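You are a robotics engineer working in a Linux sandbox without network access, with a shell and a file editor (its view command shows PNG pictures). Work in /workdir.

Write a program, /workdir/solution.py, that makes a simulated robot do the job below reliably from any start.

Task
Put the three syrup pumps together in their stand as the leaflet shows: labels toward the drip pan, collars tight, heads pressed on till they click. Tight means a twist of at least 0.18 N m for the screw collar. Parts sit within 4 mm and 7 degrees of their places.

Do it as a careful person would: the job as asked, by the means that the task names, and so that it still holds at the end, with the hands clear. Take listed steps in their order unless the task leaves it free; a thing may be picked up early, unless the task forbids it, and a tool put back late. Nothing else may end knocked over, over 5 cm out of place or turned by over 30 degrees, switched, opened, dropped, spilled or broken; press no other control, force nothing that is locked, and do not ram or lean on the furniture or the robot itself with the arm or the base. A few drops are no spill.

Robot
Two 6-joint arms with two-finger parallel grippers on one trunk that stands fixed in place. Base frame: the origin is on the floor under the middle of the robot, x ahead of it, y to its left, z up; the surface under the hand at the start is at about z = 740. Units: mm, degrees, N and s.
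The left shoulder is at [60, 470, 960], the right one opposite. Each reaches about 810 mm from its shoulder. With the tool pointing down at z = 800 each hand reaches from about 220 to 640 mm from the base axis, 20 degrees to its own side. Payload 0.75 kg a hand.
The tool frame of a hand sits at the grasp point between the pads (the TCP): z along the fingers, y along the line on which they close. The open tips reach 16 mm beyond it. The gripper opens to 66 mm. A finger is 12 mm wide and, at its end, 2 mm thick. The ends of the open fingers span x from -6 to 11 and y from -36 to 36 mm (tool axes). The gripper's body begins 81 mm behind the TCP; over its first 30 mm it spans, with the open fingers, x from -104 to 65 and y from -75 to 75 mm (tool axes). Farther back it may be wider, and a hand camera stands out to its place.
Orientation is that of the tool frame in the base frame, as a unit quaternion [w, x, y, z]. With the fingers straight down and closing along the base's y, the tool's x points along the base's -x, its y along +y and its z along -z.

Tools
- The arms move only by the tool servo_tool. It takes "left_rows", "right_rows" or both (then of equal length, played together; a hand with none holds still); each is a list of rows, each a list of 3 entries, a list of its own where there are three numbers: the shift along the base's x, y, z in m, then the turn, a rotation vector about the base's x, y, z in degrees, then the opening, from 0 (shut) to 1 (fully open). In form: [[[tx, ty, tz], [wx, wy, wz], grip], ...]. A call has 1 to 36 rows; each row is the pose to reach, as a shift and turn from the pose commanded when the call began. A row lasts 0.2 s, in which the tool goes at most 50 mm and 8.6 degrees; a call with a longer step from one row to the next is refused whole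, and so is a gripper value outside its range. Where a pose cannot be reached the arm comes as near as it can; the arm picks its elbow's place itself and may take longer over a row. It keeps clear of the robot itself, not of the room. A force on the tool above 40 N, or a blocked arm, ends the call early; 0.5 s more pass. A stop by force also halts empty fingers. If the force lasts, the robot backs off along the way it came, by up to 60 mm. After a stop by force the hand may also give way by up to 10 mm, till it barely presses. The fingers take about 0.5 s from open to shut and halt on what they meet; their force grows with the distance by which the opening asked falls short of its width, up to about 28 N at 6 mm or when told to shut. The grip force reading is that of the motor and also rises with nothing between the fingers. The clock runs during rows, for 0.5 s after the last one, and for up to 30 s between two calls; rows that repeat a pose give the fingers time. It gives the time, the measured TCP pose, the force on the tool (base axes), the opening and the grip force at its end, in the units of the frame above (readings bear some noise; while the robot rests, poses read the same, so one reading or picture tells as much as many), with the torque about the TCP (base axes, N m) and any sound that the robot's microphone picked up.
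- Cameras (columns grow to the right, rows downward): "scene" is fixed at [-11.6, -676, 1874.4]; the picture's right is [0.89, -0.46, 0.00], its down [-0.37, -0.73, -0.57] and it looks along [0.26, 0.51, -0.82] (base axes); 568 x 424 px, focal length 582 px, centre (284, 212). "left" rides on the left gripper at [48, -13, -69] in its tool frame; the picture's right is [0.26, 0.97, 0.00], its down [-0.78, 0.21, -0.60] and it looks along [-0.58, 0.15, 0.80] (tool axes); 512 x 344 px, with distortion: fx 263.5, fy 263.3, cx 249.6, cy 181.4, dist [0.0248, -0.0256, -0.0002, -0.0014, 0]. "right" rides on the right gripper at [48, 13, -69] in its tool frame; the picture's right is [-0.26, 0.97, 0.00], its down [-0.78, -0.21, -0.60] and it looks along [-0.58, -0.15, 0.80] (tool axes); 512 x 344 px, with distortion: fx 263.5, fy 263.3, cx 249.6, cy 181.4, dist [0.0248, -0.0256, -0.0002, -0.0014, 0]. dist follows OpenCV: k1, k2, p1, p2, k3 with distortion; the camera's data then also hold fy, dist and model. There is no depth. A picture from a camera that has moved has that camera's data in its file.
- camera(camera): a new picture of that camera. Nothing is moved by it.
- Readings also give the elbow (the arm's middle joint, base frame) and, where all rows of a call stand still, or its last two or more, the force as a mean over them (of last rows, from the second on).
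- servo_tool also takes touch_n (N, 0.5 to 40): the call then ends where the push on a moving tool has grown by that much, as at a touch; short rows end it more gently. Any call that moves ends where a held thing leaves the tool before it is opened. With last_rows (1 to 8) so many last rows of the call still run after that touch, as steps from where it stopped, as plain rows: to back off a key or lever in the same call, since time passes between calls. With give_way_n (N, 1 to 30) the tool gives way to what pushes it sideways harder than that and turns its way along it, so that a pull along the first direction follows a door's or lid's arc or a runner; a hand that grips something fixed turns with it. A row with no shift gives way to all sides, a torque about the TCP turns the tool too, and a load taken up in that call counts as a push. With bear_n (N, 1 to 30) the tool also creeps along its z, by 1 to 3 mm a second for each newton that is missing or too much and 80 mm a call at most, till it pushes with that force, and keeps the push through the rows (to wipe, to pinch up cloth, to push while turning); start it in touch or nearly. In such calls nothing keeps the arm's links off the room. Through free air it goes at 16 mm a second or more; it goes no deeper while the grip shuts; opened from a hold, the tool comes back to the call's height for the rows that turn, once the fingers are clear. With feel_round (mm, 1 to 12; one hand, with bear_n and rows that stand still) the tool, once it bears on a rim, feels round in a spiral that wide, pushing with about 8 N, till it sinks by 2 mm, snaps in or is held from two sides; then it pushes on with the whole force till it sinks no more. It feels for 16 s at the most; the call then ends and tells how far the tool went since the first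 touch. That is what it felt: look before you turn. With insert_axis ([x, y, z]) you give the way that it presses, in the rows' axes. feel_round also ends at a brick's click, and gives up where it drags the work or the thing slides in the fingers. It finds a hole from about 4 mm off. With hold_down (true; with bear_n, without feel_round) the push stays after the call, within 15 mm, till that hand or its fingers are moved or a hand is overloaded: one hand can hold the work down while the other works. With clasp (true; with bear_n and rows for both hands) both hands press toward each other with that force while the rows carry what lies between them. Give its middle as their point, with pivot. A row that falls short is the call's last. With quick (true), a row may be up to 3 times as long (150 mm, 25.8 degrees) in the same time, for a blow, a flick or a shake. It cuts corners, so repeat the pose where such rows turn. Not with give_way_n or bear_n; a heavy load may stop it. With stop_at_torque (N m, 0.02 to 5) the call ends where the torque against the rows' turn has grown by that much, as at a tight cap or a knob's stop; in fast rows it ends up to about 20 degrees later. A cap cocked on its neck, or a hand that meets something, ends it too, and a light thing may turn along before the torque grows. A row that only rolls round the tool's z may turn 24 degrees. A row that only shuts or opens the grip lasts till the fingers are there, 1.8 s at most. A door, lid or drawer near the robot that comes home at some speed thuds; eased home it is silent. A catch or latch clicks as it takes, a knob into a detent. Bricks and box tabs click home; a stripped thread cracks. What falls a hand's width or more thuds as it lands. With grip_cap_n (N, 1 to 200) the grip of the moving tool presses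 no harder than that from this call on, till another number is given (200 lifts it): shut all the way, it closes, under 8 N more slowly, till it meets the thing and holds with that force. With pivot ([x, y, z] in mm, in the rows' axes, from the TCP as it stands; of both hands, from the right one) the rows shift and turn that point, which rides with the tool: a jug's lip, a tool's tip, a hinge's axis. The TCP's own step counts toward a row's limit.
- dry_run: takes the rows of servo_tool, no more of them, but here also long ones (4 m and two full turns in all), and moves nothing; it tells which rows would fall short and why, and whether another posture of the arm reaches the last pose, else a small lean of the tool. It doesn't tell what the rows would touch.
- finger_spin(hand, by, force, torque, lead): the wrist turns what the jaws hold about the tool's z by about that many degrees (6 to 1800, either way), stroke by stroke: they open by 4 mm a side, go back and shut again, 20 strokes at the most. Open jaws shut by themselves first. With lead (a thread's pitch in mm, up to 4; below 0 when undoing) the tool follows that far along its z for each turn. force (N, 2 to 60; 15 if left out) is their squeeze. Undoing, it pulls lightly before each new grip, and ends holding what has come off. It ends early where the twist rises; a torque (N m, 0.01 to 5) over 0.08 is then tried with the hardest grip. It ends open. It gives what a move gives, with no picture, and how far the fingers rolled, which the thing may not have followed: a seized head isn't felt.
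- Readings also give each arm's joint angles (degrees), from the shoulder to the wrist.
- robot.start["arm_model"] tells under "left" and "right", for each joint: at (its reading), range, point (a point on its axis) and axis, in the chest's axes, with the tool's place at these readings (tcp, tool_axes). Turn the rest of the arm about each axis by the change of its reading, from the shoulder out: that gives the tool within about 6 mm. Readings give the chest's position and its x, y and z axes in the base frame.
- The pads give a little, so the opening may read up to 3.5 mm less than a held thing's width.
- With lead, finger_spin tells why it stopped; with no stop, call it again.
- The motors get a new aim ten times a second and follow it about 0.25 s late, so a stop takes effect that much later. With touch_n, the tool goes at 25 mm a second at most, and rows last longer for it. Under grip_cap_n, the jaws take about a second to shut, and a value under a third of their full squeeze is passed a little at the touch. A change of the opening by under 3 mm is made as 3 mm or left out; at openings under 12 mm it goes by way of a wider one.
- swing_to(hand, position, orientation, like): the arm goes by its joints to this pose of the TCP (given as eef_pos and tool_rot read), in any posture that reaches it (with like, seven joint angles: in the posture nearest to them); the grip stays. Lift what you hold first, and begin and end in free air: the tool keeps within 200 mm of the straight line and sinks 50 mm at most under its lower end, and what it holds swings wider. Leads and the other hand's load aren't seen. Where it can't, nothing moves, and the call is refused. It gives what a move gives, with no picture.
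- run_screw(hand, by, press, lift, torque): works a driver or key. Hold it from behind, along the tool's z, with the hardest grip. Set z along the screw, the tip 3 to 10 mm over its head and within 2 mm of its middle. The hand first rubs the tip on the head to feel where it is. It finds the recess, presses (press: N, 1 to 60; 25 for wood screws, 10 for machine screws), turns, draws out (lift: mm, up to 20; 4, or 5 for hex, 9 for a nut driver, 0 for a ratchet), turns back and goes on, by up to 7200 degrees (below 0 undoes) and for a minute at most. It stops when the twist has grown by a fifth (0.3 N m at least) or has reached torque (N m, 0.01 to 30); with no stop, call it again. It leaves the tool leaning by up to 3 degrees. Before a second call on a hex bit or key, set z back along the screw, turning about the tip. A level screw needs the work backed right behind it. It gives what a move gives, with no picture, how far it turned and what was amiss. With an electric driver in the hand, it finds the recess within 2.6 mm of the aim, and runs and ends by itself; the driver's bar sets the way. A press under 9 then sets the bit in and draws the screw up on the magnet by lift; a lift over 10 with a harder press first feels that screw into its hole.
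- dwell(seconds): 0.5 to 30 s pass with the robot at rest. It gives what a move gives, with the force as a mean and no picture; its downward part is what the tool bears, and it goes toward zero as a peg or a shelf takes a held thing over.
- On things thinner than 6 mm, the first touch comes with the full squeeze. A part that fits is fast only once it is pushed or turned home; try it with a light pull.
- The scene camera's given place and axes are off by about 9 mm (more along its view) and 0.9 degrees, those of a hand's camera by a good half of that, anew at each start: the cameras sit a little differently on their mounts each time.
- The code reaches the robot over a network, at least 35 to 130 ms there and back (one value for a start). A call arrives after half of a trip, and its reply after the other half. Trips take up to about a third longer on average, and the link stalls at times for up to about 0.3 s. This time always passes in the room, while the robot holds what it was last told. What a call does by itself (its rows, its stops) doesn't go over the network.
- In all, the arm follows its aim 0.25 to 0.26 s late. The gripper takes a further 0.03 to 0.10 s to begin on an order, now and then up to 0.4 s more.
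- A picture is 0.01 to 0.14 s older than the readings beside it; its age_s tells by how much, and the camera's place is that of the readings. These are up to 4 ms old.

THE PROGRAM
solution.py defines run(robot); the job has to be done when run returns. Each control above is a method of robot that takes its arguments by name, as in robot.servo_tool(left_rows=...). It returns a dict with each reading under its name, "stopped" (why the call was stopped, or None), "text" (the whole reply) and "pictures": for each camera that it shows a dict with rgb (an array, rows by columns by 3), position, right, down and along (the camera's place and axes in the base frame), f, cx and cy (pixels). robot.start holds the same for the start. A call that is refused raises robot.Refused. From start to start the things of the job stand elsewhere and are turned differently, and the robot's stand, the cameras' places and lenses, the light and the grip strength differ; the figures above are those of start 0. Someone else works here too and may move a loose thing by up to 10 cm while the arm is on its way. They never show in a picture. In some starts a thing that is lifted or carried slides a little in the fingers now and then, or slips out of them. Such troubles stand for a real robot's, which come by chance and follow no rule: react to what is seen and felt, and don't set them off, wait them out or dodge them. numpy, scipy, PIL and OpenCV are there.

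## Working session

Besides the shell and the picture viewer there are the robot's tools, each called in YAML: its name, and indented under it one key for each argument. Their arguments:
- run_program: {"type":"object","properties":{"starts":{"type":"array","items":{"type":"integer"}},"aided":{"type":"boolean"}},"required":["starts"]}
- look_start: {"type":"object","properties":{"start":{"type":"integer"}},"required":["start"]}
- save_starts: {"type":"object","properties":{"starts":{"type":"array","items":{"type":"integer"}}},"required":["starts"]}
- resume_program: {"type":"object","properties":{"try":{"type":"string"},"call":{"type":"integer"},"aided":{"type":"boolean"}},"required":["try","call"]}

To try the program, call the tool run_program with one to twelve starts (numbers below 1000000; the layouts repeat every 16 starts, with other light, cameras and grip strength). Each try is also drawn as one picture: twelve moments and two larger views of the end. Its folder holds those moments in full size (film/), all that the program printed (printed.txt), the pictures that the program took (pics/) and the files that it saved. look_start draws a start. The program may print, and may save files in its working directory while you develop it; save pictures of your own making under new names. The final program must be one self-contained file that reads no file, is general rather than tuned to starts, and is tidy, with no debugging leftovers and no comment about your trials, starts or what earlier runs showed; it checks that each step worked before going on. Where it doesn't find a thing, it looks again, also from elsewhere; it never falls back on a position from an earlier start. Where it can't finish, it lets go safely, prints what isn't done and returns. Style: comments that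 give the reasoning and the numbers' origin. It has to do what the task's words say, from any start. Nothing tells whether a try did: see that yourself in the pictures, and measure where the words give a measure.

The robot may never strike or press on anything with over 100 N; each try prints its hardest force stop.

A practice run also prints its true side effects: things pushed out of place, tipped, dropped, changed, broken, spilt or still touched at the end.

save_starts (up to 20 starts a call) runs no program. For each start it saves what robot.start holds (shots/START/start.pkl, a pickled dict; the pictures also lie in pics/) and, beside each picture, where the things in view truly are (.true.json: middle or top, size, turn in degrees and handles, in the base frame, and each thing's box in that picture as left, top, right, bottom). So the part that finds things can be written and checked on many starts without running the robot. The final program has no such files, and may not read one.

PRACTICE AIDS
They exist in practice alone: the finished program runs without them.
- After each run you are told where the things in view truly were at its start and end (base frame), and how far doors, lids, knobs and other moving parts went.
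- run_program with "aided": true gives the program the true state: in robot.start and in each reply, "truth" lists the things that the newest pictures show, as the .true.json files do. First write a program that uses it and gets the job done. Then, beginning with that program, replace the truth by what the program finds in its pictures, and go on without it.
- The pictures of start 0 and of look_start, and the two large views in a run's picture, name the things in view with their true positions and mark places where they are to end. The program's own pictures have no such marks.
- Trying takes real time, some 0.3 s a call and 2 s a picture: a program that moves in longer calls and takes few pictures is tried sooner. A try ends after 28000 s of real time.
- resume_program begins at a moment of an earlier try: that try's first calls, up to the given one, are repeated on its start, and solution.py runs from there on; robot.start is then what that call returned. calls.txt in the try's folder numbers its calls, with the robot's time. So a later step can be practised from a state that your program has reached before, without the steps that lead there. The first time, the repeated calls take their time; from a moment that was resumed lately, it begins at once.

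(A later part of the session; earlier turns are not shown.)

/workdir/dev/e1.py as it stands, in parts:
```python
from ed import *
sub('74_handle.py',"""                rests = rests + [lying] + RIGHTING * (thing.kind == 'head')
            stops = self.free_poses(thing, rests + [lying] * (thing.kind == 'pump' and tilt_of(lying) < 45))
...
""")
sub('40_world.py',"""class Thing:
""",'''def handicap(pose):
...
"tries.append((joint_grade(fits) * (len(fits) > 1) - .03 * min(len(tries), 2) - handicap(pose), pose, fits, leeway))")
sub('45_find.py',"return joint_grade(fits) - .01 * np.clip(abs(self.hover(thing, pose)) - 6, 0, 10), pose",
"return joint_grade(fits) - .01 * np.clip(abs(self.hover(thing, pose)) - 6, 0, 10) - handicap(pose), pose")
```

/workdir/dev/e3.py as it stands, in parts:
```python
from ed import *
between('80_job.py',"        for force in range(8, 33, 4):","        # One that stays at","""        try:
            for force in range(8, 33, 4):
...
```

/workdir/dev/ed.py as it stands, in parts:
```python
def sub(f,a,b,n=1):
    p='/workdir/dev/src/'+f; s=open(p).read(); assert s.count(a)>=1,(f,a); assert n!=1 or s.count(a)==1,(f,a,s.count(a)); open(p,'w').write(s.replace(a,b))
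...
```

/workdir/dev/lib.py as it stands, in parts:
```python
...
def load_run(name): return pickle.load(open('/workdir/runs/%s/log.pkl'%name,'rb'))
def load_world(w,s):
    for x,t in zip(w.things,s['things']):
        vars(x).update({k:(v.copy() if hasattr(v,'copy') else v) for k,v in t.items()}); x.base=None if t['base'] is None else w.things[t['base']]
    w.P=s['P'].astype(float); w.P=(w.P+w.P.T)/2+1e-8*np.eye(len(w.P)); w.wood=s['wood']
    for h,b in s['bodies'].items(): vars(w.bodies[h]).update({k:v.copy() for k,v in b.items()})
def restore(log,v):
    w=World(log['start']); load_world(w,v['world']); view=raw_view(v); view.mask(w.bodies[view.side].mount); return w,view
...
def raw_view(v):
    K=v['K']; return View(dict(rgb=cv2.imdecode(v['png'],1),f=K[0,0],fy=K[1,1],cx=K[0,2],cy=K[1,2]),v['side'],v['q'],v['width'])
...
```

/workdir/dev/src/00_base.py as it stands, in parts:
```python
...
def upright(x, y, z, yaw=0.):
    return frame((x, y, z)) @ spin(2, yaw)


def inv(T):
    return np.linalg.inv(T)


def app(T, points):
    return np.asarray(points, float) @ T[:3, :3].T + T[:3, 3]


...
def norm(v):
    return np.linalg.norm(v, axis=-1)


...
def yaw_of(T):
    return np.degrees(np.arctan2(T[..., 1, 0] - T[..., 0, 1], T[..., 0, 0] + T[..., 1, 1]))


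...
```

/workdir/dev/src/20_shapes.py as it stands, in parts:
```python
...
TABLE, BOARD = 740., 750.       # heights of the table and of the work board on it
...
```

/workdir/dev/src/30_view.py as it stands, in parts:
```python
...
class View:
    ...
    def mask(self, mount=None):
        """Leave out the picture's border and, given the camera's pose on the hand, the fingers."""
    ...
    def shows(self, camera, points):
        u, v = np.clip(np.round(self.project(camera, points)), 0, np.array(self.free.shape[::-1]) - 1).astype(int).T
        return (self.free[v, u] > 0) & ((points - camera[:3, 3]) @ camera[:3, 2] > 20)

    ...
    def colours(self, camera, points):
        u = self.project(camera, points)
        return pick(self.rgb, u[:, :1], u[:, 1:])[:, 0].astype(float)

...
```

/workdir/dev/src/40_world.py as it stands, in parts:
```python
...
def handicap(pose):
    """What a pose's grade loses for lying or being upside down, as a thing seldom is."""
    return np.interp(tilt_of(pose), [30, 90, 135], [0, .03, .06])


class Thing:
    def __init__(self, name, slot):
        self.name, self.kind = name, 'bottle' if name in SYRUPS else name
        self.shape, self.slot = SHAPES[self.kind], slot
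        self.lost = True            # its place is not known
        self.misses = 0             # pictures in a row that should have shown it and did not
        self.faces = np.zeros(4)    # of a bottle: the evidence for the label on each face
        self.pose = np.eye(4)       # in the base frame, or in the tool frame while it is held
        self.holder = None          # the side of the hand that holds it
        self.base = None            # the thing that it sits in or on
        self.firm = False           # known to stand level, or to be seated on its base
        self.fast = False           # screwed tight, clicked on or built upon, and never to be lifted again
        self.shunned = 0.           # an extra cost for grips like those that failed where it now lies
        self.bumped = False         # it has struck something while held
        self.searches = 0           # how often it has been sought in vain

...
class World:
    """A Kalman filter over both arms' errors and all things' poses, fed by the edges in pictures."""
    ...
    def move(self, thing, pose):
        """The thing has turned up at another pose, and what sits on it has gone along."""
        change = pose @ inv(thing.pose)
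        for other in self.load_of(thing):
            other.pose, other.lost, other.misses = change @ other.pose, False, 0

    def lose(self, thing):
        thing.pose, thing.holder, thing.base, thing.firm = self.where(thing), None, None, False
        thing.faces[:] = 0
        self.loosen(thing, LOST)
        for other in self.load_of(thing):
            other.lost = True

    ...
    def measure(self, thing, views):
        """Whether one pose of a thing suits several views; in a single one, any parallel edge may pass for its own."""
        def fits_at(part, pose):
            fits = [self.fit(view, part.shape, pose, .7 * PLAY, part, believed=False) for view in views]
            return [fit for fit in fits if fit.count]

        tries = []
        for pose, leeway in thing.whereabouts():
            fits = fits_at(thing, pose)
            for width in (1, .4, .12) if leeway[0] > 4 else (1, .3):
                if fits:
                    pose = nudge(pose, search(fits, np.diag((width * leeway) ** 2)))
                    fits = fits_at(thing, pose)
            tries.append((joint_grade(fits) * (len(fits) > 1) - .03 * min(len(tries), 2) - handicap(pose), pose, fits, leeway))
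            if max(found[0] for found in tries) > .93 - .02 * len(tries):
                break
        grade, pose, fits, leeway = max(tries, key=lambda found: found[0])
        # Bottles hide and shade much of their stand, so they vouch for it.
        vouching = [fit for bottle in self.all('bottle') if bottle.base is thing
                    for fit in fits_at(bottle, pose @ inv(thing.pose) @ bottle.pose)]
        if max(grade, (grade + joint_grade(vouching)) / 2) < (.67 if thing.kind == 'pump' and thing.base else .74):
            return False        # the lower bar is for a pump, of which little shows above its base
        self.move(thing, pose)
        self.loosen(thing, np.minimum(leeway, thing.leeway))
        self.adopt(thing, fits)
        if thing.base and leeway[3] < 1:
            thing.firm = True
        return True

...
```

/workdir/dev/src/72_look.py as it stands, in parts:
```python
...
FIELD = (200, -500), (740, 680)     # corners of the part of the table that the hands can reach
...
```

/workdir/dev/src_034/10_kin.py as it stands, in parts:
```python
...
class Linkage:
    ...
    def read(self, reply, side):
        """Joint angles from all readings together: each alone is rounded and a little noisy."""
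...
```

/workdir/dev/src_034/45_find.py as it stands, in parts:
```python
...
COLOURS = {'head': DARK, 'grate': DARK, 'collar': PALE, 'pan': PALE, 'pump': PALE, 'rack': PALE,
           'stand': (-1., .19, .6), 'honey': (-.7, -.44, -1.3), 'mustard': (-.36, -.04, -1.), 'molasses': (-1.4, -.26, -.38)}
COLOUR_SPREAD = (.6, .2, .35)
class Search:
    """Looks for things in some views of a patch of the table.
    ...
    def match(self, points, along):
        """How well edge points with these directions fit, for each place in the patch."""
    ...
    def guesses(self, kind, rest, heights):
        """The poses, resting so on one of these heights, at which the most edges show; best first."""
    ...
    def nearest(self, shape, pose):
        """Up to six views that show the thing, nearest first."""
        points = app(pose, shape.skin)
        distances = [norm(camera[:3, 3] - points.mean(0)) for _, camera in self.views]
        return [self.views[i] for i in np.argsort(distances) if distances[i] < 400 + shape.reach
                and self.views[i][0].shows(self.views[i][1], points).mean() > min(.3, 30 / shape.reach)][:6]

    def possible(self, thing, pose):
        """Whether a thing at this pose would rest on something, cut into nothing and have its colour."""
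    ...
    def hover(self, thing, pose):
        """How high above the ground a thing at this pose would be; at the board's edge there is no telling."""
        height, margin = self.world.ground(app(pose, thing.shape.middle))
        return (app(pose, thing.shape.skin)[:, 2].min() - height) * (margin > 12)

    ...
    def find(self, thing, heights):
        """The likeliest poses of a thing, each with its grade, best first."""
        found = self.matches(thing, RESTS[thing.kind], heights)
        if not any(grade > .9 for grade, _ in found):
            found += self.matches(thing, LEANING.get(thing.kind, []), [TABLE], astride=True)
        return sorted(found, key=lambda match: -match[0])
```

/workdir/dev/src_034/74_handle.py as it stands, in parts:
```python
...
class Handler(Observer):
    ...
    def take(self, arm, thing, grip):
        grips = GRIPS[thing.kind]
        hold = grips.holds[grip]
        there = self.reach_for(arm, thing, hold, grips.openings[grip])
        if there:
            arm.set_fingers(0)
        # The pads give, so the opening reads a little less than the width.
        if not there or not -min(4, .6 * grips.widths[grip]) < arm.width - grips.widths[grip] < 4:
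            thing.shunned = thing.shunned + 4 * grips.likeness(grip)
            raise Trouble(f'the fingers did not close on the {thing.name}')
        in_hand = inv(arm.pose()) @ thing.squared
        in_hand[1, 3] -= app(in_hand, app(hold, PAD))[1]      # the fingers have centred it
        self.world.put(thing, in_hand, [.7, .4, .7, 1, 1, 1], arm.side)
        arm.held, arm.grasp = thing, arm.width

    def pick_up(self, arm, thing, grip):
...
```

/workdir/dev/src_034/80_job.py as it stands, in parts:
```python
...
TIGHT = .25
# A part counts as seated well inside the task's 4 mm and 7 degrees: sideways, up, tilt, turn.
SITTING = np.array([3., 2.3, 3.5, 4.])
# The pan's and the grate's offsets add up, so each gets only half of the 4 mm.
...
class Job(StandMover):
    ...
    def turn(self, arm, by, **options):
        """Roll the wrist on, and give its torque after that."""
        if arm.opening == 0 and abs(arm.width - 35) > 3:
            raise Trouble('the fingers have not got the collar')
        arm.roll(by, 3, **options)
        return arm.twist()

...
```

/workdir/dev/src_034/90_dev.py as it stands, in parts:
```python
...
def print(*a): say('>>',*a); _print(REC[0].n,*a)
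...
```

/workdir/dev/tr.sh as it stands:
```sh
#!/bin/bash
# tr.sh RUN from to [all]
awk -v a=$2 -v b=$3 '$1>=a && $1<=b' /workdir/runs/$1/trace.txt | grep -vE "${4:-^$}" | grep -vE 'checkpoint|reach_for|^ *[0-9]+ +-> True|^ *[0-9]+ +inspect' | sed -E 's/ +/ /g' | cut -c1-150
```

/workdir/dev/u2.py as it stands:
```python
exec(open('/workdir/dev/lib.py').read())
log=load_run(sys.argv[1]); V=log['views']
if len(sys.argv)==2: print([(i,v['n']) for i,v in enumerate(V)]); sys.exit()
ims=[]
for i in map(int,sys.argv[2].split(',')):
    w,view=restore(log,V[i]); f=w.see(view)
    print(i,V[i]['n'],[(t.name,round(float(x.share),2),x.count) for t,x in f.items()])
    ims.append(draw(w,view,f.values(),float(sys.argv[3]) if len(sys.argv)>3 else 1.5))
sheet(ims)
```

```bash
cd /workdir/dev; python - <<'EOF'
from ed import *
sub('45_find.py'," - handicap(pose), pose",", pose")
sub('45_find.py',"""        return sorted(found, key=lambda match: -match[0])""","""        # A thing that no hand has had is all the more likely to stand upright.
        return sorted(found, key=lambda match: handicap(match[1]) * (1 if thing.handled else 4) - match[0])""")
sub('40_world.py',"""        self.bumped = False         # it has struck something while held
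""","""        self.handled = False        # it has been in a hand
        self.bumped = False         # it has struck something while held
""")
sub('74_handle.py',"""        arm.held, arm.grasp = thing, arm.width
""","""        arm.held, arm.grasp, thing.handled = thing, arm.width, True
""")
EOF
./tr.sh 034_start64 75 175 'see' | cut -c1-200 | head -50;  python - <<'EOF'
exec(open('/workdir/dev/lib.py').read())
log=load_run('034_start64'); last=None
for i,v in enumerate(log['views'][:70]):
    for t in v['truth']:
        if 'honey' in t['name'] and t['centre']!=last: last=t['centre']; print(i,v['n'],{k:t[k] for k in t if k in('centre','tilt','yaw','foot_top_z')})
EOF
```

```text
 79 insert left stand0 <-78 30 8 y0 t0>
 79 HOOK drop honey5
 82 >> trying again: hook: the held thing left the tool
 82 withdraw
 98 discover [honey5] [6] [[ 94.82 103.91] [506.75 515.84]] [740.00 750.00]
 98 find honey 0.54<286 311 743 y21 t8>
 111 discover [honey5] [6] [[34.82 43.91] [566.75 575.84]] [740.00 750.00 760.00 773.00]
 111 find honey 0.65<293 312 749 y27 t8> 0.42<273 356 793 y31 t81>
 115 measure honey5 [0.52 1. 0. ] True [ 11.3 -25.4 12.2 -18.8 -9.1 -0.4] 
 115 find_label honey5
 117 plan honey5 -> [2.06 left 366 0]
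 117 take left honey5 366
 127 insert left stand0 <-78 30 8 y0 t0>
 134 height honey5 -> 17.79
 135 height honey5 -> 10.02
 136 height honey5 -> -0.09
 136 let_go left stand0 <-78 30 8 y0 t0>
 143 measure honey5 [0.99 0. ] True [ 0.5 -0.9 0.3 -0.1 -0.1 0.4] firm
 143 find_label honey5
 143 tie honey5 [1.03 0.32 0.17 0.35] [ 7.55 0. -1.34 -2.47]
 143 STEP mustard bottle t=382
 143 fit mustard stand0 [<0 30 8 y0 t0>]
 143 find_label mustard6
 143 plan mustard6 -> [0.77 left 96 0]
 143 take left mustard6 96
 154 insert left stand0 <0 30 8 y0 t0>
 166 height mustard6 -> 17.22
 167 height mustard6 -> 9.44
 168 height mustard6 -> 0.62
 168 let_go left stand0 <0 30 8 y0 t0>
 175 measure mustard6 [0.93 0. ] True [ 0.6 -0.6 1.2 -0.1 -0.1 -0.6] firm
 175 find_label mustard6
 175 tie mustard6 [0.78 1.15 0.13 0.65] [ 31.18 -5.1 -14.58 -2.6 ]
 175 STEP molasses bottle t=444
 175 fit molasses stand0 [<78 30 8 y0 t0>]
 175 find_label molasses7
0 3 {'centre': [303.0, 328.0, 795.0], 'yaw': 117.0, 'tilt': 0, 'foot_top_z': [750.0, 840.0]}
26 79 {'centre': [299.0, 329.0, 822.0], 'yaw': 117.0, 'tilt': 1, 'foot_top_z': [776.0, 868.0]}
27 87 {'centre': [300.0, 302.0, 801.0], 'yaw': 116.0, 'tilt': 30, 'foot_top_z': [749.0, 852.0]}
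44 127 {'centre': [298.0, 304.0, 828.0], 'yaw': 115.0, 'tilt': 30, 'foot_top_z': [777.0, 880.0]}
45 129 {'centre': [438.0, 69.0, 852.0], 'yaw': 177.0, 'tilt': 1, 'foot_top_z': [807.0, 898.0]}
46 131 {'centre': [440.0, 71.0, 838.0], 'yaw': 177.0, 'tilt': 1, 'foot_top_z': [792.0, 883.0]}
47 141 {'centre': [440.0, 72.0, 803.0], 'yaw': 177.0, 'tilt': 0, 'foot_top_z': [758.0, 848.0]}
68 227 {'centre': [439.0, 73.0, 803.0], 'yaw': 178.0, 'tilt': 0, 'foot_top_z': [758.0, 848.0]}
```

```bash
cd /workdir/dev; ./tr.sh 034_start82 120 230 'see' | cut -c1-160 | head -40; echo ...; ./tr.sh 034_start82 826 1065 'see' | grep -v "withdraw" | cut -c1-160 | head -80
```

```text
 120 discover [molasses7] [40] [[200 -500] [740 680]] [740.00 750.00]
 120 find molasses 0.74<356 514 740 y49 t2> 0.59<281 -206 771 y-31 t87> 0.59<318 536 761 y53 t74> 0.56<328 542 773 y55 t86> 0.55<233 -201 773 y2 t93>
 120 discover [] [40] [[200 -500] [740 680]] [740.00 750.00]
 170 discover [molasses7] [60] [[200 -500] [740 680]] [740.00 750.00]
 170 find molasses 0.86<357 505 745 y143 t0> 0.84<357 505 745 y143 t0> 0.57<318 539 773 y52 t87> 0.56<233 -202 774 y-4 t92> 0.51<322 539 772 y53 t88>
 175 measure molasses7 [0.86 0.84 0.84 0. ] True [-0.1 -1.6 4.5 -0.2 0.1 -0.7] firm
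 175 discover [] [60] [[200 -500] [740 680]] [740.00 750.00]
 175 best_slide -> [[-60. -60. 75.] []]
 175 slide stand0 [-60. -60. 75.]
 175 take left stand0 21
 188 -> False
 188 >> trying again: the fingers did not close on the stand
 188 withdraw
 195 measure stand0 [0.89 0.89 0. ] True [ 0.4 -0.6 -0.3 -0.2 -0. -0.2] firm
 195 best_slide -> [[-60. -60. 75.] []]
 195 slide stand0 [-60. -60. 75.]
 195 take left stand0 21
 206 let_go left
 213 measure stand0 [0.92 0. ] True [-9.3 -5.2 0.1 -0. -0. -7.8] firm
 213 -> [-60. -60. 75.]
 213 best_slide -> [[0. 0. 0.] []]
 213 hemmed_in -> []
 213 STEP honey bottle t=668
 213 fit honey stand0 [<-78 30 8 y0 t0>]
 213 find_label honey5
 218 plan honey5 -> [1.62 left 361 0]
 218 take left honey5 361
 229 insert left stand0 <-78 30 8 y0 t0>
...
 831 measure collar15 [1.03 0. ] True [ 0.3 0.1 -2.4 0.5 -0.5 -2. ] firm
 831 tie collar15 [0.35 1.35 0.69 0. ] 
 831 STEP molasses head t=1899
 831 fit head pump14 [<0 0 98 y1 t0>]
 831 plan head10 -> [11.74 right 290 <498 -4 749 y90 t0>]
 831 take right head10 290
 842 put_down right <498 -4 749 y90 t0>
 846 let_go right
 853 measure head10 [0.94 0. ] True [ 0.3 1.8 -0.7 -0.2 0.4 0.5] firm
 853 plan head10 -> [2.73 left 171 0]
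 853 take left head10 171
 867 -> False
 867 >> trying again: the fingers did not close on the head
 874 measure stand0 [0.81 0.82 0.79] True [ 0.3 0. -0.3 -0.1 -0. -0.1] firm
 879 measure head16 [0.89 0.9 0. ] True [ 0.3 -1.4 -0.3 -0.1 0.2 0.2] firm
 879 plan head13 -> [inf left 0 0]
 886 measure head10 [0.94 0. ] True [-0.2 0.4 -0.1 0. -0. 0.3] firm
 890 measure head16 [0.89 0.9 0. ] True [-0. 0.2 0. -0. 0. -0.1] firm
 890 plan head16 -> [12.52 right 316 0]
 890 take right head16 316
 905 insert right pump14 <0 0 98 y1 t0>
 913 height head16 -> 11.85
 913 height head16 -> 11.85
 918 height head16 -> 12.03
 918 height head16 -> 12.03
 922 height head16 -> 7.53
 922 press right pump14 <0 0 98 y1 t0>
 922 height head16 -> 7.53
 924 !! ['heard: snap'] None
 924 let_go right pump14 <0 0 98 y1 t0>
 932 measure head16 [0.96 0. ] True [0.6 0.1 0.3 0.1 0.4 1.5] firm
 932 tie head16 [0.6 0.34 0.37 1.51] 
 932 STEP mustard head t=2105
 932 fit head pump11 [<0 0 98 y0 t0>]
 932 plan head10 -> [2.63 right 314 0]
 932 take right head10 314
 944 insert right pump11 <0 0 98 y0 t0>
 951 height head10 -> 7.77
 951 press right pump11 <0 0 98 y0 t0>
 951 height head10 -> 7.77
 953 !! ['heard: snap'] None
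 953 let_go right pump11 <0 0 98 y0 t0>
 960 measure head10 [0.9 0.88 0. ] True [ 0.5 -0.3 0.1 0.2 -0.4 -0.8] firm
 960 tie head10 [0.56 0.14 0.49 0.75] 
 960 STEP honey head t=2150
 960 fit head pump8 [<0 0 98 y0 t0>]
 960 plan head13 -> [inf left 0 0]
 968 measure stand0 [0.87 0.85 0.96] True [ 0.4 0. -0.1 0. -0.1 0.2] firm
 974 measure head13 [0.8 0.71 0.55 0.49 0.48 0. ] True [-0.5 -0.7 0.9 0.2 0.1 -1.3] firm
 974 plan head13 -> [inf left 0 0]
 974 unblock head13 [<353 -43 870 y82 t0>] 30.40
 974 slide rack2 [ 19.26 -35.06 0. ]
 974 take right rack2 16
 988 let_go right
 995 measure rack2 [0.95 0. ] True [ 0.6 -0.4 0. -0. -0.1 0.1] firm
 995 -> [ 19.26 -35.06 0. ]
 995 plan head13 -> [17.33 right 722 <496 -171 749 y-149 t0>]
 995 take right head13 722
1010 put_down right <496 -171 749 y-149 t0>
1014 let_go right
1022 measure head13 [0.92 0. ] True [ 0.9 0.4 0.6 0. 0.2 -0.6] firm
1022 plan head13 -> [0.86 right 240 0]
1022 take right head13 240
1034 insert right pump8 <0 0 98 y0 t0>
1049 height head13 -> 6.50
1049 press right pump8 <0 0 98 y0 t0>
1049 height head13 -> 6.50
1050 !! ['heard: snap'] None
1050 let_go right pump8 <0 0 98 y0 t0>
1057 measure head13 [0.87 0.88 0.87 0. ] True [ 0.1 -0.4 -0.1 0.4 0.2 0.2] firm
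1057 tie head13 [0.4 0.05 0.37 0.22] 
1057 review
1063 STEP honey bottle t=2366
1063 fit honey stand0 [<-78 30 8 y0 t0>]
1063 STEP mustard bottle t=2366
1063 fit mustard stand0 [<0 30 8 y0 t0>]
1063 STEP molasses bottle t=2366
1063 fit molasses stand0 [<78 30 8 y0 t0>]
1063 STEP pan t=2366
1063 fit pan stand0 [<0 -36 8 y0 t0> <0 -36 8 y180 t0>]
```

```bash
cd /workdir/dev; ./tr.sh 034_start82 0 121 'see' | cut -c1-220 | head -30; grep -h "find molasses\|find honey\|find mustard" ../runs/03[34]*/trace.txt | awk '$1<70{print $3,$4}' | cut -d'<' -f1 | sort | awk '{a[$1]=a[$1]" "$2} END{for(k in a) print k,a[k]}'
```

```text
 50 discover [6] [20] [[200 -500] [740 680]] [740.00 750.00]
 50 find rack 1.01<577 -153 750 y89 t0> 1.00<578 -152 750 y89 t0> 0.56<641 91 729 y90 t3> 0.51<639 113 737 y87 t1> 0.44<634 114 746 y88 t3>
 50 find pan 0.92<491 384 750 y89 t0> 0.90<492 380 750 y89 t0> 0.86<492 384 750 y89 t1> 0.81<490 386 752 y89 t2> 0.60<491 339 754 y87 t6>
 50 find grate 0.85<629 440 746 y58 t1> 0.85<629 441 746 y58 t1> 0.75<640 457 738 y58 t2> 0.63<658 489 743 y59 t11> 0.58<667 507 751 y59 t11>
 55 measure grate4 [0.89 0.94 0. ] True [-1.2 1.4 3.2 0.2 1.3 0.3] firm
 55 find honey 0.87<380 392 750 y118 t0> 0.49<389 422 768 y-8 t73> 0.39<358 381 768 y110 t89> 0.39<370 433 787 y32 t85>
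 59 measure honey5 [0.91 0. ] True [ 0.6 -1.4 -0.3 -0.5 -0.5 -1.2] firm
 59 find mustard 0.97<349 309 749 y177 t0> 0.97<349 309 750 y-2 t0> 0.96<349 309 750 y87 t0> 0.96<349 308 750 y-2 t0> 0.95<349 309 749 y177 t0>
 59 find molasses 0.63<272 41 744 y87 t2> 0.49<321 541 773 y50 t79> 0.48<321 543 766 y50 t79> 0.46<314 209 775 y-5 t82> 0.45<330 530 765 y54 t67>
 63 measure molasses7 [0.35 0.37 0.38 0. ] False [0. 0. 0. 0. 0. 0.] 
 65 measure molasses7 [0.36 0.34 0.37 0. ] False [0. 0. 0. 0. 0. 0.] 
 65 recognise molasses7 [<<run_path>.View object at 0x7f82ad011f90> <<run_path>.View object at 0x7f82ad011a90> <<run_path>.View object at 0x7f82acf140
 65 find molasses 0.75<232 -61 733 y13 t0> 0.73<217 -31 764 y10 t89> 0.61<275 -50 731 y14 t0> 0.56<262 -44 749 y12 t0> 0.56<262 85 775 y165 t83>
 65 -> False
 65 -> False
 65 discover [6] [20] [[200 -500] [740 680]] [740.00 750.00]
 65 find collar 1.08<440 -147 744 y10 t0> 1.02<506 -155 744 y72 t4> 0.96<433 -208 740 y174 t2> 0.79<664 54 748 y74 t53> 0.71<340 545 755 y95 t28>
 65 find head 0.94<342 -139 748 y91 t1> 0.91<635 -34 748 y-86 t2> 0.89<405 -300 736 y117 t2> 0.84<405 -300 734 y117 t1> 0.75<405 -300 757 y-83 t177>
 65 find collar 1.02<505 -155 744 y62 t3> 0.96<433 -209 740 y173 t2> 0.77<339 547 748 y95 t30> 0.76<662 55 751 y87 t53> 0.76<434 -281 764 y39 t96>
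 65 find head 0.91<634 -34 748 y-86 t2> 0.85<405 -300 734 y117 t0> 0.84<405 -300 734 y117 t1> 0.74<404 -300 756 y-80 t176> 0.74<404 -300 755 y-54 t176
 65 find collar 0.95<432 -208 740 y172 t3> 0.77<661 54 752 y82 t53> 0.71<682 -379 776 y77 t139> 0.66<341 545 752 y94 t28> 0.66<623 -466 742 y16 t13>
 65 find head 0.89<404 -300 736 y117 t2> 0.88<404 -300 736 y117 t2> 0.87<404 -300 737 y117 t1> 0.87<404 -300 737 y117 t1> 0.87<404 -300 737 y117 t1>
 71 measure head16 [0.89 0.9 0.9 0. ] True [ 0.8 2. 3.7 -1.7 1. 0.1] firm
 120 discover [molasses7] [40] [[200 -500] [740 680]] [740.00 750.00]
 120 find molasses 0.74<356 514 740 y49 t2> 0.59<281 -206 771 y-31 t87> 0.59<318 536 761 y53 t74> 0.56<328 542 773 y55 t86> 0.55<233 -201 773 y2 t93>
 120 discover [] [40] [[200 -500] [740 680]] [740.00 750.00]
mustard  0.87 0.88 0.90 0.93 0.95 0.95 0.96 0.97 0.98 0.98 0.99 0.99 1.00 1.00 1.00 1.01 1.03 1.03 1.03 1.03 1.04 1.04 1.04 1.05
molasses  0.63 0.75 0.84 0.86 0.88 0.90 0.91 0.96 0.96 0.97 0.97 0.97 0.98 0.98 0.98 0.98 0.99 0.99 1.00 1.00 1.02 1.02 1.03 1.04 1.08
honey  0.86 0.86 0.87 0.87 0.88 0.88 0.89 0.89 0.90 0.91 0.91 0.91 0.92 0.92 0.93 0.93 0.97 0.98 0.98 1.00 1.02 1.03 1.04 1.04
```

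```bash
cd /workdir/dev; cat > g3.py <<'EOF'
exec(open('/workdir/dev/lib.py').read())
def tones(S,t,pose):
    points=app(pose,t.shape.skin); inside=.3*points.mean(0)+.7*points; out=[]
    for view,camera in S.nearest(t.shape,pose):
        shown=view.shows(camera,inside)
        if shown.any():
            r,g,b=np.median(view.colours(camera,inside[shown]),0)/S.world.wood[view.side]+.01
            out.append(np.log([(r+g+b)/3,g/r,b/r]))
    return np.array(out)
for run in sys.argv[1:]:
    log=load_run(run); V=log['views']; k=max(i for i,v in enumerate(V) if v['n']<=60)+1
    w=World(log['start']); load_world(w,V[min(k+3,45)]['world']); views=[raw_view(v) for v in V[:20]]
    for v in views: v.mask(w.bodies[v.side].mount)
    S=Search(w,views,*FIELD); line=run[4:]
    if 'start82' in run: w.move(w.things[7],upright(357,505,748,143))
    for t in w.things:
        if t.kind in('bottle',) and not t.lost and not t.holder:
            T=tones(S,t,t.pose); m=norm((T-COLOURS[t.name])/COLOUR_SPREAD)
            line+=' %s %s %.2f'%(t.name[:3],np.median(T,0),np.percentile(m,30))
    print(line,flush=True)
    if 'start82' in run:
        t=w.things[7]; p=t.pose; print(tones(S,t,p)); w.lose(t)
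        G=S.guesses('bottle',np.eye(4),(TABLE,BOARD)); print([(i,g[:3,3].round(),S.possible(t,g),round(S.hover(t,g))) for i,g in enumerate(G) if norm(g[:2,3]-p[:2,3])<14])
        print(sum(S.possible(t,g) for g in G[:100]))
EOF
python g3.py 034_start{82,45,64,53,59,52,55,56,58,60,61,79} 033_start{65,66,67,54,57,63,78}
```

```text
start82 hon [-0.61 -0.35 -1.  ] 0.81 mus [-0.39 -0.04 -0.85] 0.17 mol [-0.9  -0.1  -0.06] 1.46
[[-0.9  -0.1  -0.06]]
[(2, array([358., 504., 750.]), np.False_, 1), (3, array([356., 510., 740.]), np.False_, 0)]
3
start45 hon [-0.57 -0.46 -1.27] 0.38 mus [-0.38 -0.03 -0.75] 0.49 mol [-1.25 -0.23 -0.47] 0.38
start64 hon [-0.69 -0.49 -1.63] 0.65 mus [-0.42 -0.07 -0.92] 0.35 mol [-1.32 -0.28 -0.46] 0.47
start53 hon [-0.61 -0.46 -1.23] 0.37 mus [-0.32 -0.05 -1.02] 0.27 mol [-1.14 -0.26 -0.22] 0.53
start59 hon [-0.61 -0.45 -1.46] 0.74 mus [-0.35 -0.05 -1.02] 0.44 mol [-1.16 -0.21 -0.2 ] 0.52
start52 hon [-0.49 -0.36 -1.03] 0.88 mus [-0.48 -0.06 -1.33] 0.59 mol [-1.34 -0.28 -0.2 ] 0.59
start55 hon [-0.82 -0.54 -1.62] 0.94 mus [-0.51 -0.07 -1.35] 0.89 mol [-1.32 -0.31 -0.58] 0.60
start56 hon [-0.58 -0.45 -1.47] 0.63 mus [-0.32 -0.02 -0.93] 0.31 mol [-1.32 -0.32 -0.42] 0.36
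start58 hon [-0.48 -0.34 -1.06] 0.74 mus [-0.38 -0.04 -1.13] 0.29 mol [-1.13 -0.2  -0.17] 0.82
start60 hon [-0.54 -0.41 -1.41] 0.50 mus [-0.35 -0.04 -1.1 ] 0.25 mol [-1.08 -0.22 -0.34] 0.50
start61 hon [-0.51 -0.38 -1.14] 0.59 mus [-0.35 -0.01 -0.61] 0.72 mol [-1.1  -0.23 -0.38] 0.52
start79 hon [-0.62 -0.45 -1.44] 0.34 mus [-0.37 -0.05 -1.2 ] 0.52 mol [-1.22 -0.27 -0.4 ] 0.41
start65 hon [-0.65 -0.5  -1.31] 0.35 mus [-0.34 -0.06 -1.14] 0.37 mol [-1.14 -0.23 -0.29] 0.51
start66 hon [-0.55 -0.39 -0.96] 0.82 mus [-0.46 -0.06 -0.86] 0.35 mol [-1.2  -0.21 -0.26] 0.47
start67 hon [-0.59 -0.44 -1.34] 0.30 mus [-0.33 -0.04 -0.97] 0.37 mol [-1.17 -0.18 -0.26] 0.64
start54 hon [-0.61 -0.44 -0.96] 0.76 mus [-0.38 -0.06 -0.99] 0.30 mol [-1.5  -0.36 -0.58] 0.76
start57 hon [-0.7  -0.48 -1.45] 0.46 mus [-0.39 -0.07 -1.12] 0.43 mol [-1.44 -0.38 -0.64] 0.71
start63 hon [-0.56 -0.43 -1.45] 0.48 mus [-0.37 -0.05 -1.2 ] 0.34 mol [-1.13 -0.27 -0.41] 0.50
start78 hon [-0.69 -0.49 -1.43] 0.49 mus [-0.43 -0.07 -1.19] 0.23 mol [-1.21 -0.25 -0.43] 0.54
```

```bash
cd /workdir/dev; ./tr.sh 034_start79 665 780 'see' | cut -c1-160 | head -60; grep -h "tie head" ../runs/03[34]*/trace.txt | awk '$1>0' | sed 's/.*\[//; s/\]//' | awk '{print $4}' | sort -n | tr '\n' ' '
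```

```text
 670 measure collar9 [1.02 0. ] True [-0. -0.6 -2. -1. -0.2 -2.4] firm
 670 tie collar9 [0.55 0.97 0.99 0. ] 
 670 STEP molasses head t=1435
 670 fit head pump14 [<0 0 98 y0 t0>]
 670 plan head10 -> [4.24 left 171 0]
 670 take left head10 171
 681 insert left pump14 <0 0 98 y0 t0>
 689 height head10 -> 6.83
 689 press left pump14 <0 0 98 y0 t0>
 689 height head10 -> 6.83
 690 !! ['heard: snap'] None
 690 let_go left pump14 <0 0 98 y0 t0>
 697 measure head10 [0.91 0.91 0. ] True [ 0.5 -0.5 0.1 0.3 -0.1 -0.2] firm
 697 tie head10 [0.67 0.06 0.38 0.17] 
 697 STEP mustard head t=1482
 697 fit head pump11 [<0 0 98 y1 t0>]
 697 plan head13 -> [2.39 right 26 0]
 697 take right head13 26
 708 insert right pump11 <0 0 98 y1 t0>
 714 height head13 -> 8.03
 714 press right pump11 <0 0 98 y1 t0>
 714 height head13 -> 8.03
 716 !! ['heard: snap'] None
 716 let_go right pump11 <0 0 98 y1 t0>
 723 measure head13 [0.78 0.78 0.79 0. ] True [-0.2 0.3 -2.2 0.3 0. 1.1] firm
 723 tie head13 [0.33 2.01 0.28 1.08] 
 723 STEP honey head t=1530
 723 fit head pump8 [<0 0 98 y0 t0>]
 723 plan head16 -> [3.58 right 26 0]
 723 take right head16 26
 733 insert right pump8 <0 0 98 y0 t0>
 743 height head16 -> 7.83
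 743 press right pump8 <0 0 98 y0 t0>
 743 height head16 -> 7.83
 745 !! ['heard: snap'] None
 745 let_go right pump8 <0 0 98 y0 t0>
 752 measure head16 [0.81 0.79 0.8 0. ] True [-0.6 1.3 0.7 -0.2 -0.3 2.6] firm
 752 tie head16 [1.33 0.65 0.28 2.64] 
 752 review
 758 STEP honey bottle t=1597
 758 fit honey stand0 [<-78 30 8 y0 t0>]
 758 STEP mustard bottle t=1597
 758 fit mustard stand0 [<0 30 8 y0 t0>]
 758 STEP molasses bottle t=1597
 758 fit molasses stand0 [<78 30 8 y0 t0>]
 758 STEP pan t=1597
 758 fit pan stand0 [<0 -36 8 y0 t0> <0 -36 8 y180 t0>]
 758 tie pan3 [0.82 0.11 0.21 0.07] 
 758 STEP grate t=1597
 758 fit grate pan3 [<0 0 4 y0 t0> <0 0 4 y180 t0>]
 758 tie grate4 [1.04 0.7 0.27 0.15] 
 758 STEP molasses pump t=1597
 758 fit pump molasses7 [12]
 758 STEP mustard pump t=1597
 758 fit pump mustard6 [12]
 758 STEP honey pump t=1597
 758 fit pump honey5 [12]
 758 STEP molasses collar t=1597
 758 STEP mustard collar t=1597
 758 STEP honey collar t=1597
0. 0.01 0.02 0.05 0.07 0.07 0.07 0.08 0.09 0.09 0.13 0.13 0.14 0.15 0.15 0.16 0.16 0.16 0.17 0.2 0.21 0.22 0.22 0.24 0.26 0.26 0.27 0.27 0.28 0.28 0.28 0.28 0.29 0.29 0.3 0.33 0.33 0.34 0.35 0.35 0.35 0.36 0.36 0.36 0.39 0.41 0.43 0.44 0.46 0.49 0.49 0.49 0.49 0.5 0.51 0.57 0.58 0.58 0.59 0.6 0.62 0.62 0.69 0.7 0.7 0.71 0.71 0.72 0.73 0.75 0.76 0.78 0.78 0.79 0.79 0.8 0.8 0.81 0.81 0.81 0.81 0.81 0.83 0.86 0.87 0.87 0.87 0.88 0.89 0.89 0.97 0.99 0.99 1.01 1.01 1.03 1.05 1.06 1.08 1.08 1.08 1.09 1.09 1.1 1.14 1.2 1.26 1.27 1.27 1.3 1.31 1.37 1.4 1.43 1.48 1.48 1.51 1.53 1.53 1.6 1.73 1.76 1.79 1.9 1.95 2.06 2.22 2.64 2.97 3. 3.7 3.77 4.25 5.03 
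```

```bash
cd /workdir/dev; python u2.py 034_start79 | tr -d ' ' | grep -o "([0-9]*,7[0-6][0-9])" | tr '\n' ' '; grep see ../runs/034_start79/trace.txt | awk '$1>700' | cut -c1-170; python - <<'EOF'
exec(open('/workdir/dev/lib.py').read())
log=load_run('034_start79'); seen=set()
for i,v in enumerate(log['views']):
    for t in v['truth']:
        k=(tuple(t.get('centre',())),t.get('yaw'))
        if 'head' in t['name'] and v['n']>695 and k not in seen: seen.add(k); print(i,v['n'],{k:t[k] for k in t if k in('centre','tilt','yaw','foot_top_z')})
EOF
```

```text
(136,700) (137,702) (138,708) (139,710) (140,712) (141,721) (142,723) (143,725) (144,727) (145,733) (146,735) (147,737) (148,750) (149,752) (150,754) (151,756) (152,758) (153,762) (154,764)  702      see 137 r head13:0.98
 708    see 138 r head13*:1.01
 710     see 139 r stan0:1.02 pan3:1.13 pump11:1.05 must6:0.63? mola7:0.64? head10:1.03 head13*:0.99 coll12:0.95 coll15:1.08
 712     see 140 r stan0:1.05 pan3:1.13 grat4:1.03 pump11:1.05 must6:0.72 mola7:0.54? head10:0.99 head13*:1.02 coll12:0.96 coll15:1.07
 721     see 141 r pump8:1.19 head10:1.01 coll9:0.76 coll12:0.96
 723     see 142 r coll9:0.87 coll12:0.93
 725      see 143 r rack2:0.65? head16:0.96
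 727      see 144 r rack2:1.01 head16:0.99
 733    see 145 r rack2:0.75 head16*:1.01
 735     see 146 r stan0:0.86 pan3:1.13 grat4:0.87 pump8:1.13 hone5:1.04 must6:0.98 head10:0.86 head13:0.96 head16*:1.03 coll9:0.93 coll12:1.02 coll15:1.05
 737     see 147 r stan0:0.86 pan3:1.10 grat4:0.84 pump8:1.13 pump14:0.83 hone5:1.08 must6:0.97 mola7:0.19? head10:1.00 head13:0.99 head16*:1.02 coll9:0.92 coll12:1.07 co
 750     see 148 r head13:0.92 coll9:0.97
 752     see 149 r hone5:0.37? head10:0.60? coll9:0.91
 754    see 150 r head10:0.99 head13:0.81 head16:0.90
 756    see 151 r head10:0.96 head13:0.68 coll15:0.65?
 758    see 152 r head10:1.03 head13:0.84 head16:0.83 coll15:0.74
 762       see 153 l hone5:0.96 must6:0.80 head10:1.01 head13:0.77 head16:0.91 coll9:1.10 coll12:0.94 coll15:1.03
 764       see 154 l stan0:0.85 hone5:0.96 must6:0.89 mola7:0.67 head10:1.00 head13:0.74 head16:0.94 coll9:1.04 coll12:0.97 coll15:1.04
 775      see 155 l head10:1.00 head16:0.83 coll9:0.93 coll12:0.95
 777      see 156 l must6:1.10 head16:1.01 coll12:1.13
135 697 {'centre': [430.0, 54.0, 881.0], 'yaw': 7.0, 'tilt': 1, 'foot_top_z': [869.0, 892.0]}
135 697 {'centre': [318.0, -186.0, 761.0], 'yaw': -90.0, 'tilt': 0, 'foot_top_z': [750.0, 772.0]}
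135 697 {'centre': [622.0, -277.0, 751.0], 'yaw': 14.0, 'tilt': 0, 'foot_top_z': [740.0, 762.0]}
138 708 {'centre': [318.0, -185.0, 791.0], 'yaw': -90.0, 'tilt': 0, 'foot_top_z': [780.0, 802.0]}
139 710 {'centre': [350.0, 43.0, 913.0], 'yaw': 8.0, 'tilt': 0, 'foot_top_z': [902.0, 924.0]}
140 712 {'centre': [353.0, 45.0, 899.0], 'yaw': 8.0, 'tilt': 1, 'foot_top_z': [888.0, 911.0]}
141 721 {'centre': [352.0, 45.0, 880.0], 'yaw': 7.0, 'tilt': 1, 'foot_top_z': [869.0, 892.0]}
145 733 {'centre': [622.0, -279.0, 780.0], 'yaw': 15.0, 'tilt': 1, 'foot_top_z': [769.0, 792.0]}
146 735 {'centre': [273.0, 36.0, 911.0], 'yaw': 8.0, 'tilt': 1, 'foot_top_z': [899.0, 922.0]}
147 737 {'centre': [274.0, 34.0, 898.0], 'yaw': 8.0, 'tilt': 1, 'foot_top_z': [886.0, 909.0]}
148 750 {'centre': [275.0, 36.0, 881.0], 'yaw': 8.0, 'tilt': 3, 'foot_top_z': [869.0, 894.0]}
155 775 {'centre': [349.0, 44.0, 881.0], 'yaw': 3.0, 'tilt': 1, 'foot_top_z': [869.0, 892.0]}
```

```bash
cd /workdir/dev; ./tr.sh 034_start79 758 780 'see' | cut -c1-160 | tail -16; python - <<'EOF'
exec(open('/workdir/dev/lib.py').read())
log=load_run('034_start79')
for i in range(140,157):
    w,v=restore(log,log['views'][i]); t=w.things[13]; print(i,'%.1f'%(yaw_of(t.pose)-yaw_of(w.things[0].pose)),np.sqrt(np.diag(w.P)[t.slot]),app(inv(w.things[0].pose),t.middle))
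EOF
python u2.py 034_start79 142,150,151,153 1.3 > /dev/null
```

```text
 758 STEP honey collar t=1597
 758 STEP molasses head t=1597
 758 fit head pump14 [<0 0 98 y1 t0>]
 758 tie head10 [1.01 0.28 0.21 0.22] 
 758 STEP mustard head t=1597
 758 fit head pump11 [<0 0 98 y0 t0>]
 758 adjust head13 pump11 <0 0 98 y0 t0>
 758 take left head13 264
 770 let_go left pump11 <0 0 98 y1 t0>
 777 measure head13 [0.8 0.74 0.77 0. ] True [ 1.1 -0.3 -1.5 -0.4 1. -5.2] firm
 777 -> False
 777 tie head13 [1.14 1.48 1.06 5.03] 
 777 STEP honey head t=1636
 777 fit head pump8 [<0 0 98 y0 t0>]
 777 tie head16 [0.98 0.11 0.55 0.72] 
 778 >> done
140 -73.7 [0.33 0.17 0.45 0.76 0.6  0.58] [-336.87    0.89 -747.55]
141 -0.1 [2.76 3.16 0.61 0.44 0.43 2.15] [ -1.15  10.6  131.4 ]
142 -0.1 [2.76 3.16 0.61 0.44 0.43 2.15] [ -1.12  10.61 131.41]
143 2.4 [2.53 2.95 0.29 0.36 0.42 0.41] [  0.98  11.01 130.45]
144 2.4 [2.53 2.95 0.29 0.36 0.42 0.41] [  0.99  11.01 130.44]
145 2.4 [2.53 2.95 0.29 0.36 0.42 0.41] [  0.99  11.01 130.44]
146 2.4 [2.63 3.03 0.29 0.36 0.42 0.51] [  0.98  11.01 130.45]
147 2.3 [2.54 2.96 0.21 0.31 0.4  0.41] [  1.15  10.97 130.06]
148 2.3 [2.53 2.96 0.19 0.28 0.39 0.4 ] [  1.18  11.   130.01]
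149 3.5 [2.56 2.98 0.52 0.45 0.54 0.69] [  2.09  10.89 130.07]
150 3.4 [2.54 2.95 0.3  0.41 0.53 0.63] [  2.26  10.87 129.89]
151 5.0 [2.53 2.95 0.22 0.37 0.49 0.46] [  2.    10.83 130.07]
152 5.4 [2.52 2.95 0.18 0.32 0.45 0.37] [  1.79  10.66 130.24]
153 5.4 [2.55 2.97 0.27 0.32 0.43 0.59] [  1.67  10.58 130.35]
154 5.4 [2.52 2.95 0.25 0.3  0.38 0.42] [  1.69   9.74 130.43]
155 0.3 [2.73 3.13 0.64 0.46 0.45 2.06] [  0.25  10.55 131.49]
156 -0.0 [2.74 3.14 0.81 0.53 0.49 2.09] [ -1.96   9.19 131.43]
```

View /workdir/dev/v.png

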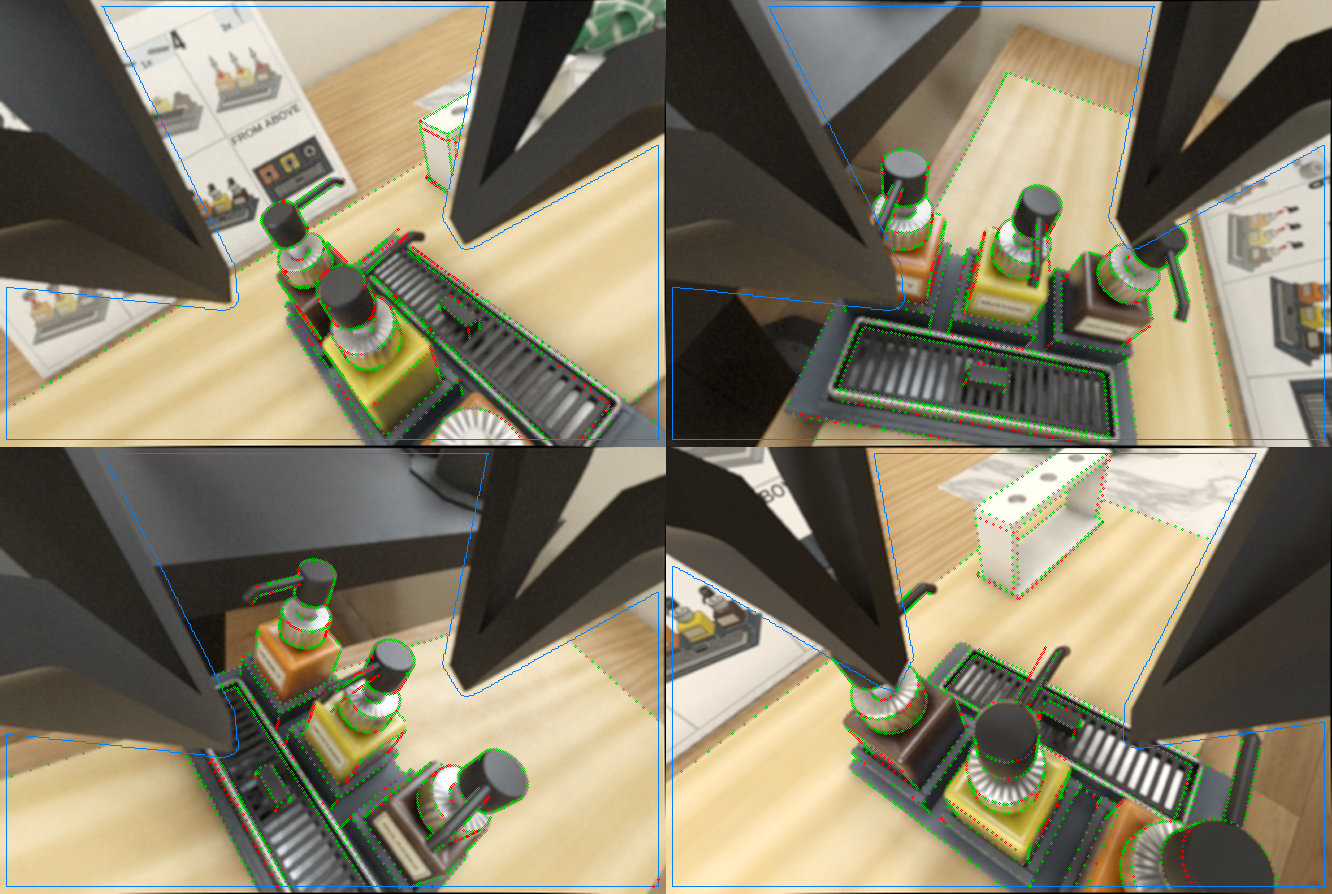

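```bash
cd /workdir/dev; python - <<'EOF'
from ed import *
sub('80_job.py',"""# A part counts as seated well inside the task's 4 mm and 7 degrees: sideways, up, tilt, turn.
SITTING = np.array([3., 2.3, 3.5, 4.])""","""# A part counts as seated inside the task's 4 mm and 7 degrees: sideways, up, tilt, turn. The hand sets
# a spout to 2 degrees, while a picture may take one of its edges for the other and be 5 degrees off.
SITTING = np.array([3., 2.3, 3.5, 5.5])""")
sub('45_find.py',"'molasses': (-1.4, -.26, -.38)","'molasses': (-1.2, -.24, -.32)")
sub('45_find.py',"'honey': (-.7, -.44, -1.3)","'honey': (-.6, -.44, -1.3)")
EOF
./tr.sh 034_start52 296 325 'zzz' | cut -c1-170 | head -22; echo; ./tr.sh 034_start61 180 275 'see' | cut -c1-150 | head -50;  cat u21.py
```

```text
 299 see 80 l stan0:0.95 pan3:1.13 hone5:1.05 must6:1.00 mola7:1.17
 301 see 81 l stan0:1.00 pan3:1.06 must6:1.12 mola7:0.95
 301 measure grate4 [0.97 0. ] True [1. 0.3 1.1 0.3 0.2 0.2] firm
 301 tie grate4 [1.07 1.05 0.35 0.16] 
 301 STEP molasses pump t=635
 301 fit pump molasses7 [12]
 301 plan pump14 -> [6.16 right 484 1]
 301 take right pump14 484
 305 see 82 r rack2:1.14 pump11:0.73 pump14:1.04
 307 see 83 r rack2:1.16 pump11:1.10 pump14:1.29
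 312 >> trying again: the fingers did not close on the pump
 312 withdraw
 317 see 84 r rack2:1.00 pump11:1.01
 319 see 85 r coll12:1.00
 319 measure pump8 [1.06 0. ] True [ 0.7 0.1 -0.9 0.4 -0.1 -0. ] firm
 319 plan pump11 -> [6.33 right 436 2]
 319 take right pump11 436
 321 see 86 r rack2:1.08 pump8:1.16 pump11:0.95 pump14:0.95
 323 see 87 r rack2:1.13 pump8:1.15 pump11:1.17 pump14:1.14

 180 height molasses7 -> 22.69
 180 height molasses7 -> 22.69
 185 height molasses7 -> 21.87
 185 height molasses7 -> 21.87
 191 height molasses7 -> 24.02
 191 height molasses7 -> 24.02
 199 height molasses7 -> 26.63
 199 height molasses7 -> 26.63
 208 height molasses7 -> 25.43
 208 height molasses7 -> 25.43
 215 height molasses7 -> 25.94
 215 height molasses7 -> 25.94
 224 height molasses7 -> 25.01
 224 height molasses7 -> 25.01
 233 height molasses7 -> 20.75
 234 height molasses7 -> 19.04
 234 >> trying again: the molasses does not go in
 234 withdraw
 241 measure stand0 [0.95 1.03] True [ 0.1 -0.4 -0.2 0. -0.1 0. ] firm
 241 put_aside left
 241 put_down left <392 469 749 y-149 t0>
 247 let_go left
 254 measure molasses7 [0.17 0.23 0.7 0. ] False [0. 0. 0. 0. 0. 0.] 
 256 measure molasses7 [0.28 0.2 0.79 0. ] False [0. 0. 0. 0. 0. 0.] 
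 256 recognise molasses7 [<<run_path>.View object at 0x7fc90e13af30> <<run_path>.View object at 0x7fc90e13a710> <<run_path>.View object at 0x7fc90e138
 256 find molasses 0.96<352 482 748 y2 t0> 0.51<301 482 786 y-9 t86> 0.51<314 479 773 y89 t71> 0.47<314 517 730 y91 t24> 0.47<316 473 734 y137 t14>
 256 find_label molasses7
 261 plan molasses7 -> [0.11 left 240 0]
 261 take left molasses7 240
 271 insert left stand0 <78 30 8 y0 t0>
# u21.py RUN from to : sent moves
exec(open('/workdir/dev/lib.py').read())
log=load_run(sys.argv[1]); a,b=int(sys.argv[2]),int(sys.argv[3])
v=[v for v in log['views'] if v['n']<=b][-1]; w,_=restore(log,v)
for n,side,aim,q,width,f,m,st in log['sent']:
    if a<=n<=b:
        B=w.bodies[side]; T=B.tool(q); print(n,side[0],'q',q.round(0),'tcp',T[:3,3].round(1),'tilt %.0f'%(180-tilt_of(T)),'lag',(B.tool(aim)[:3,3]-T[:3,3]).round(1),'w',width,'F',f,(st or '')[:40])
for t in w.things: print(t.name,t.pose[:3,3].round(1),round(yaw_of(t.pose),1),round(tilt_of(t.pose),1),'L'*t.lost+'f'*bool(t.firm),end=' | ')
```

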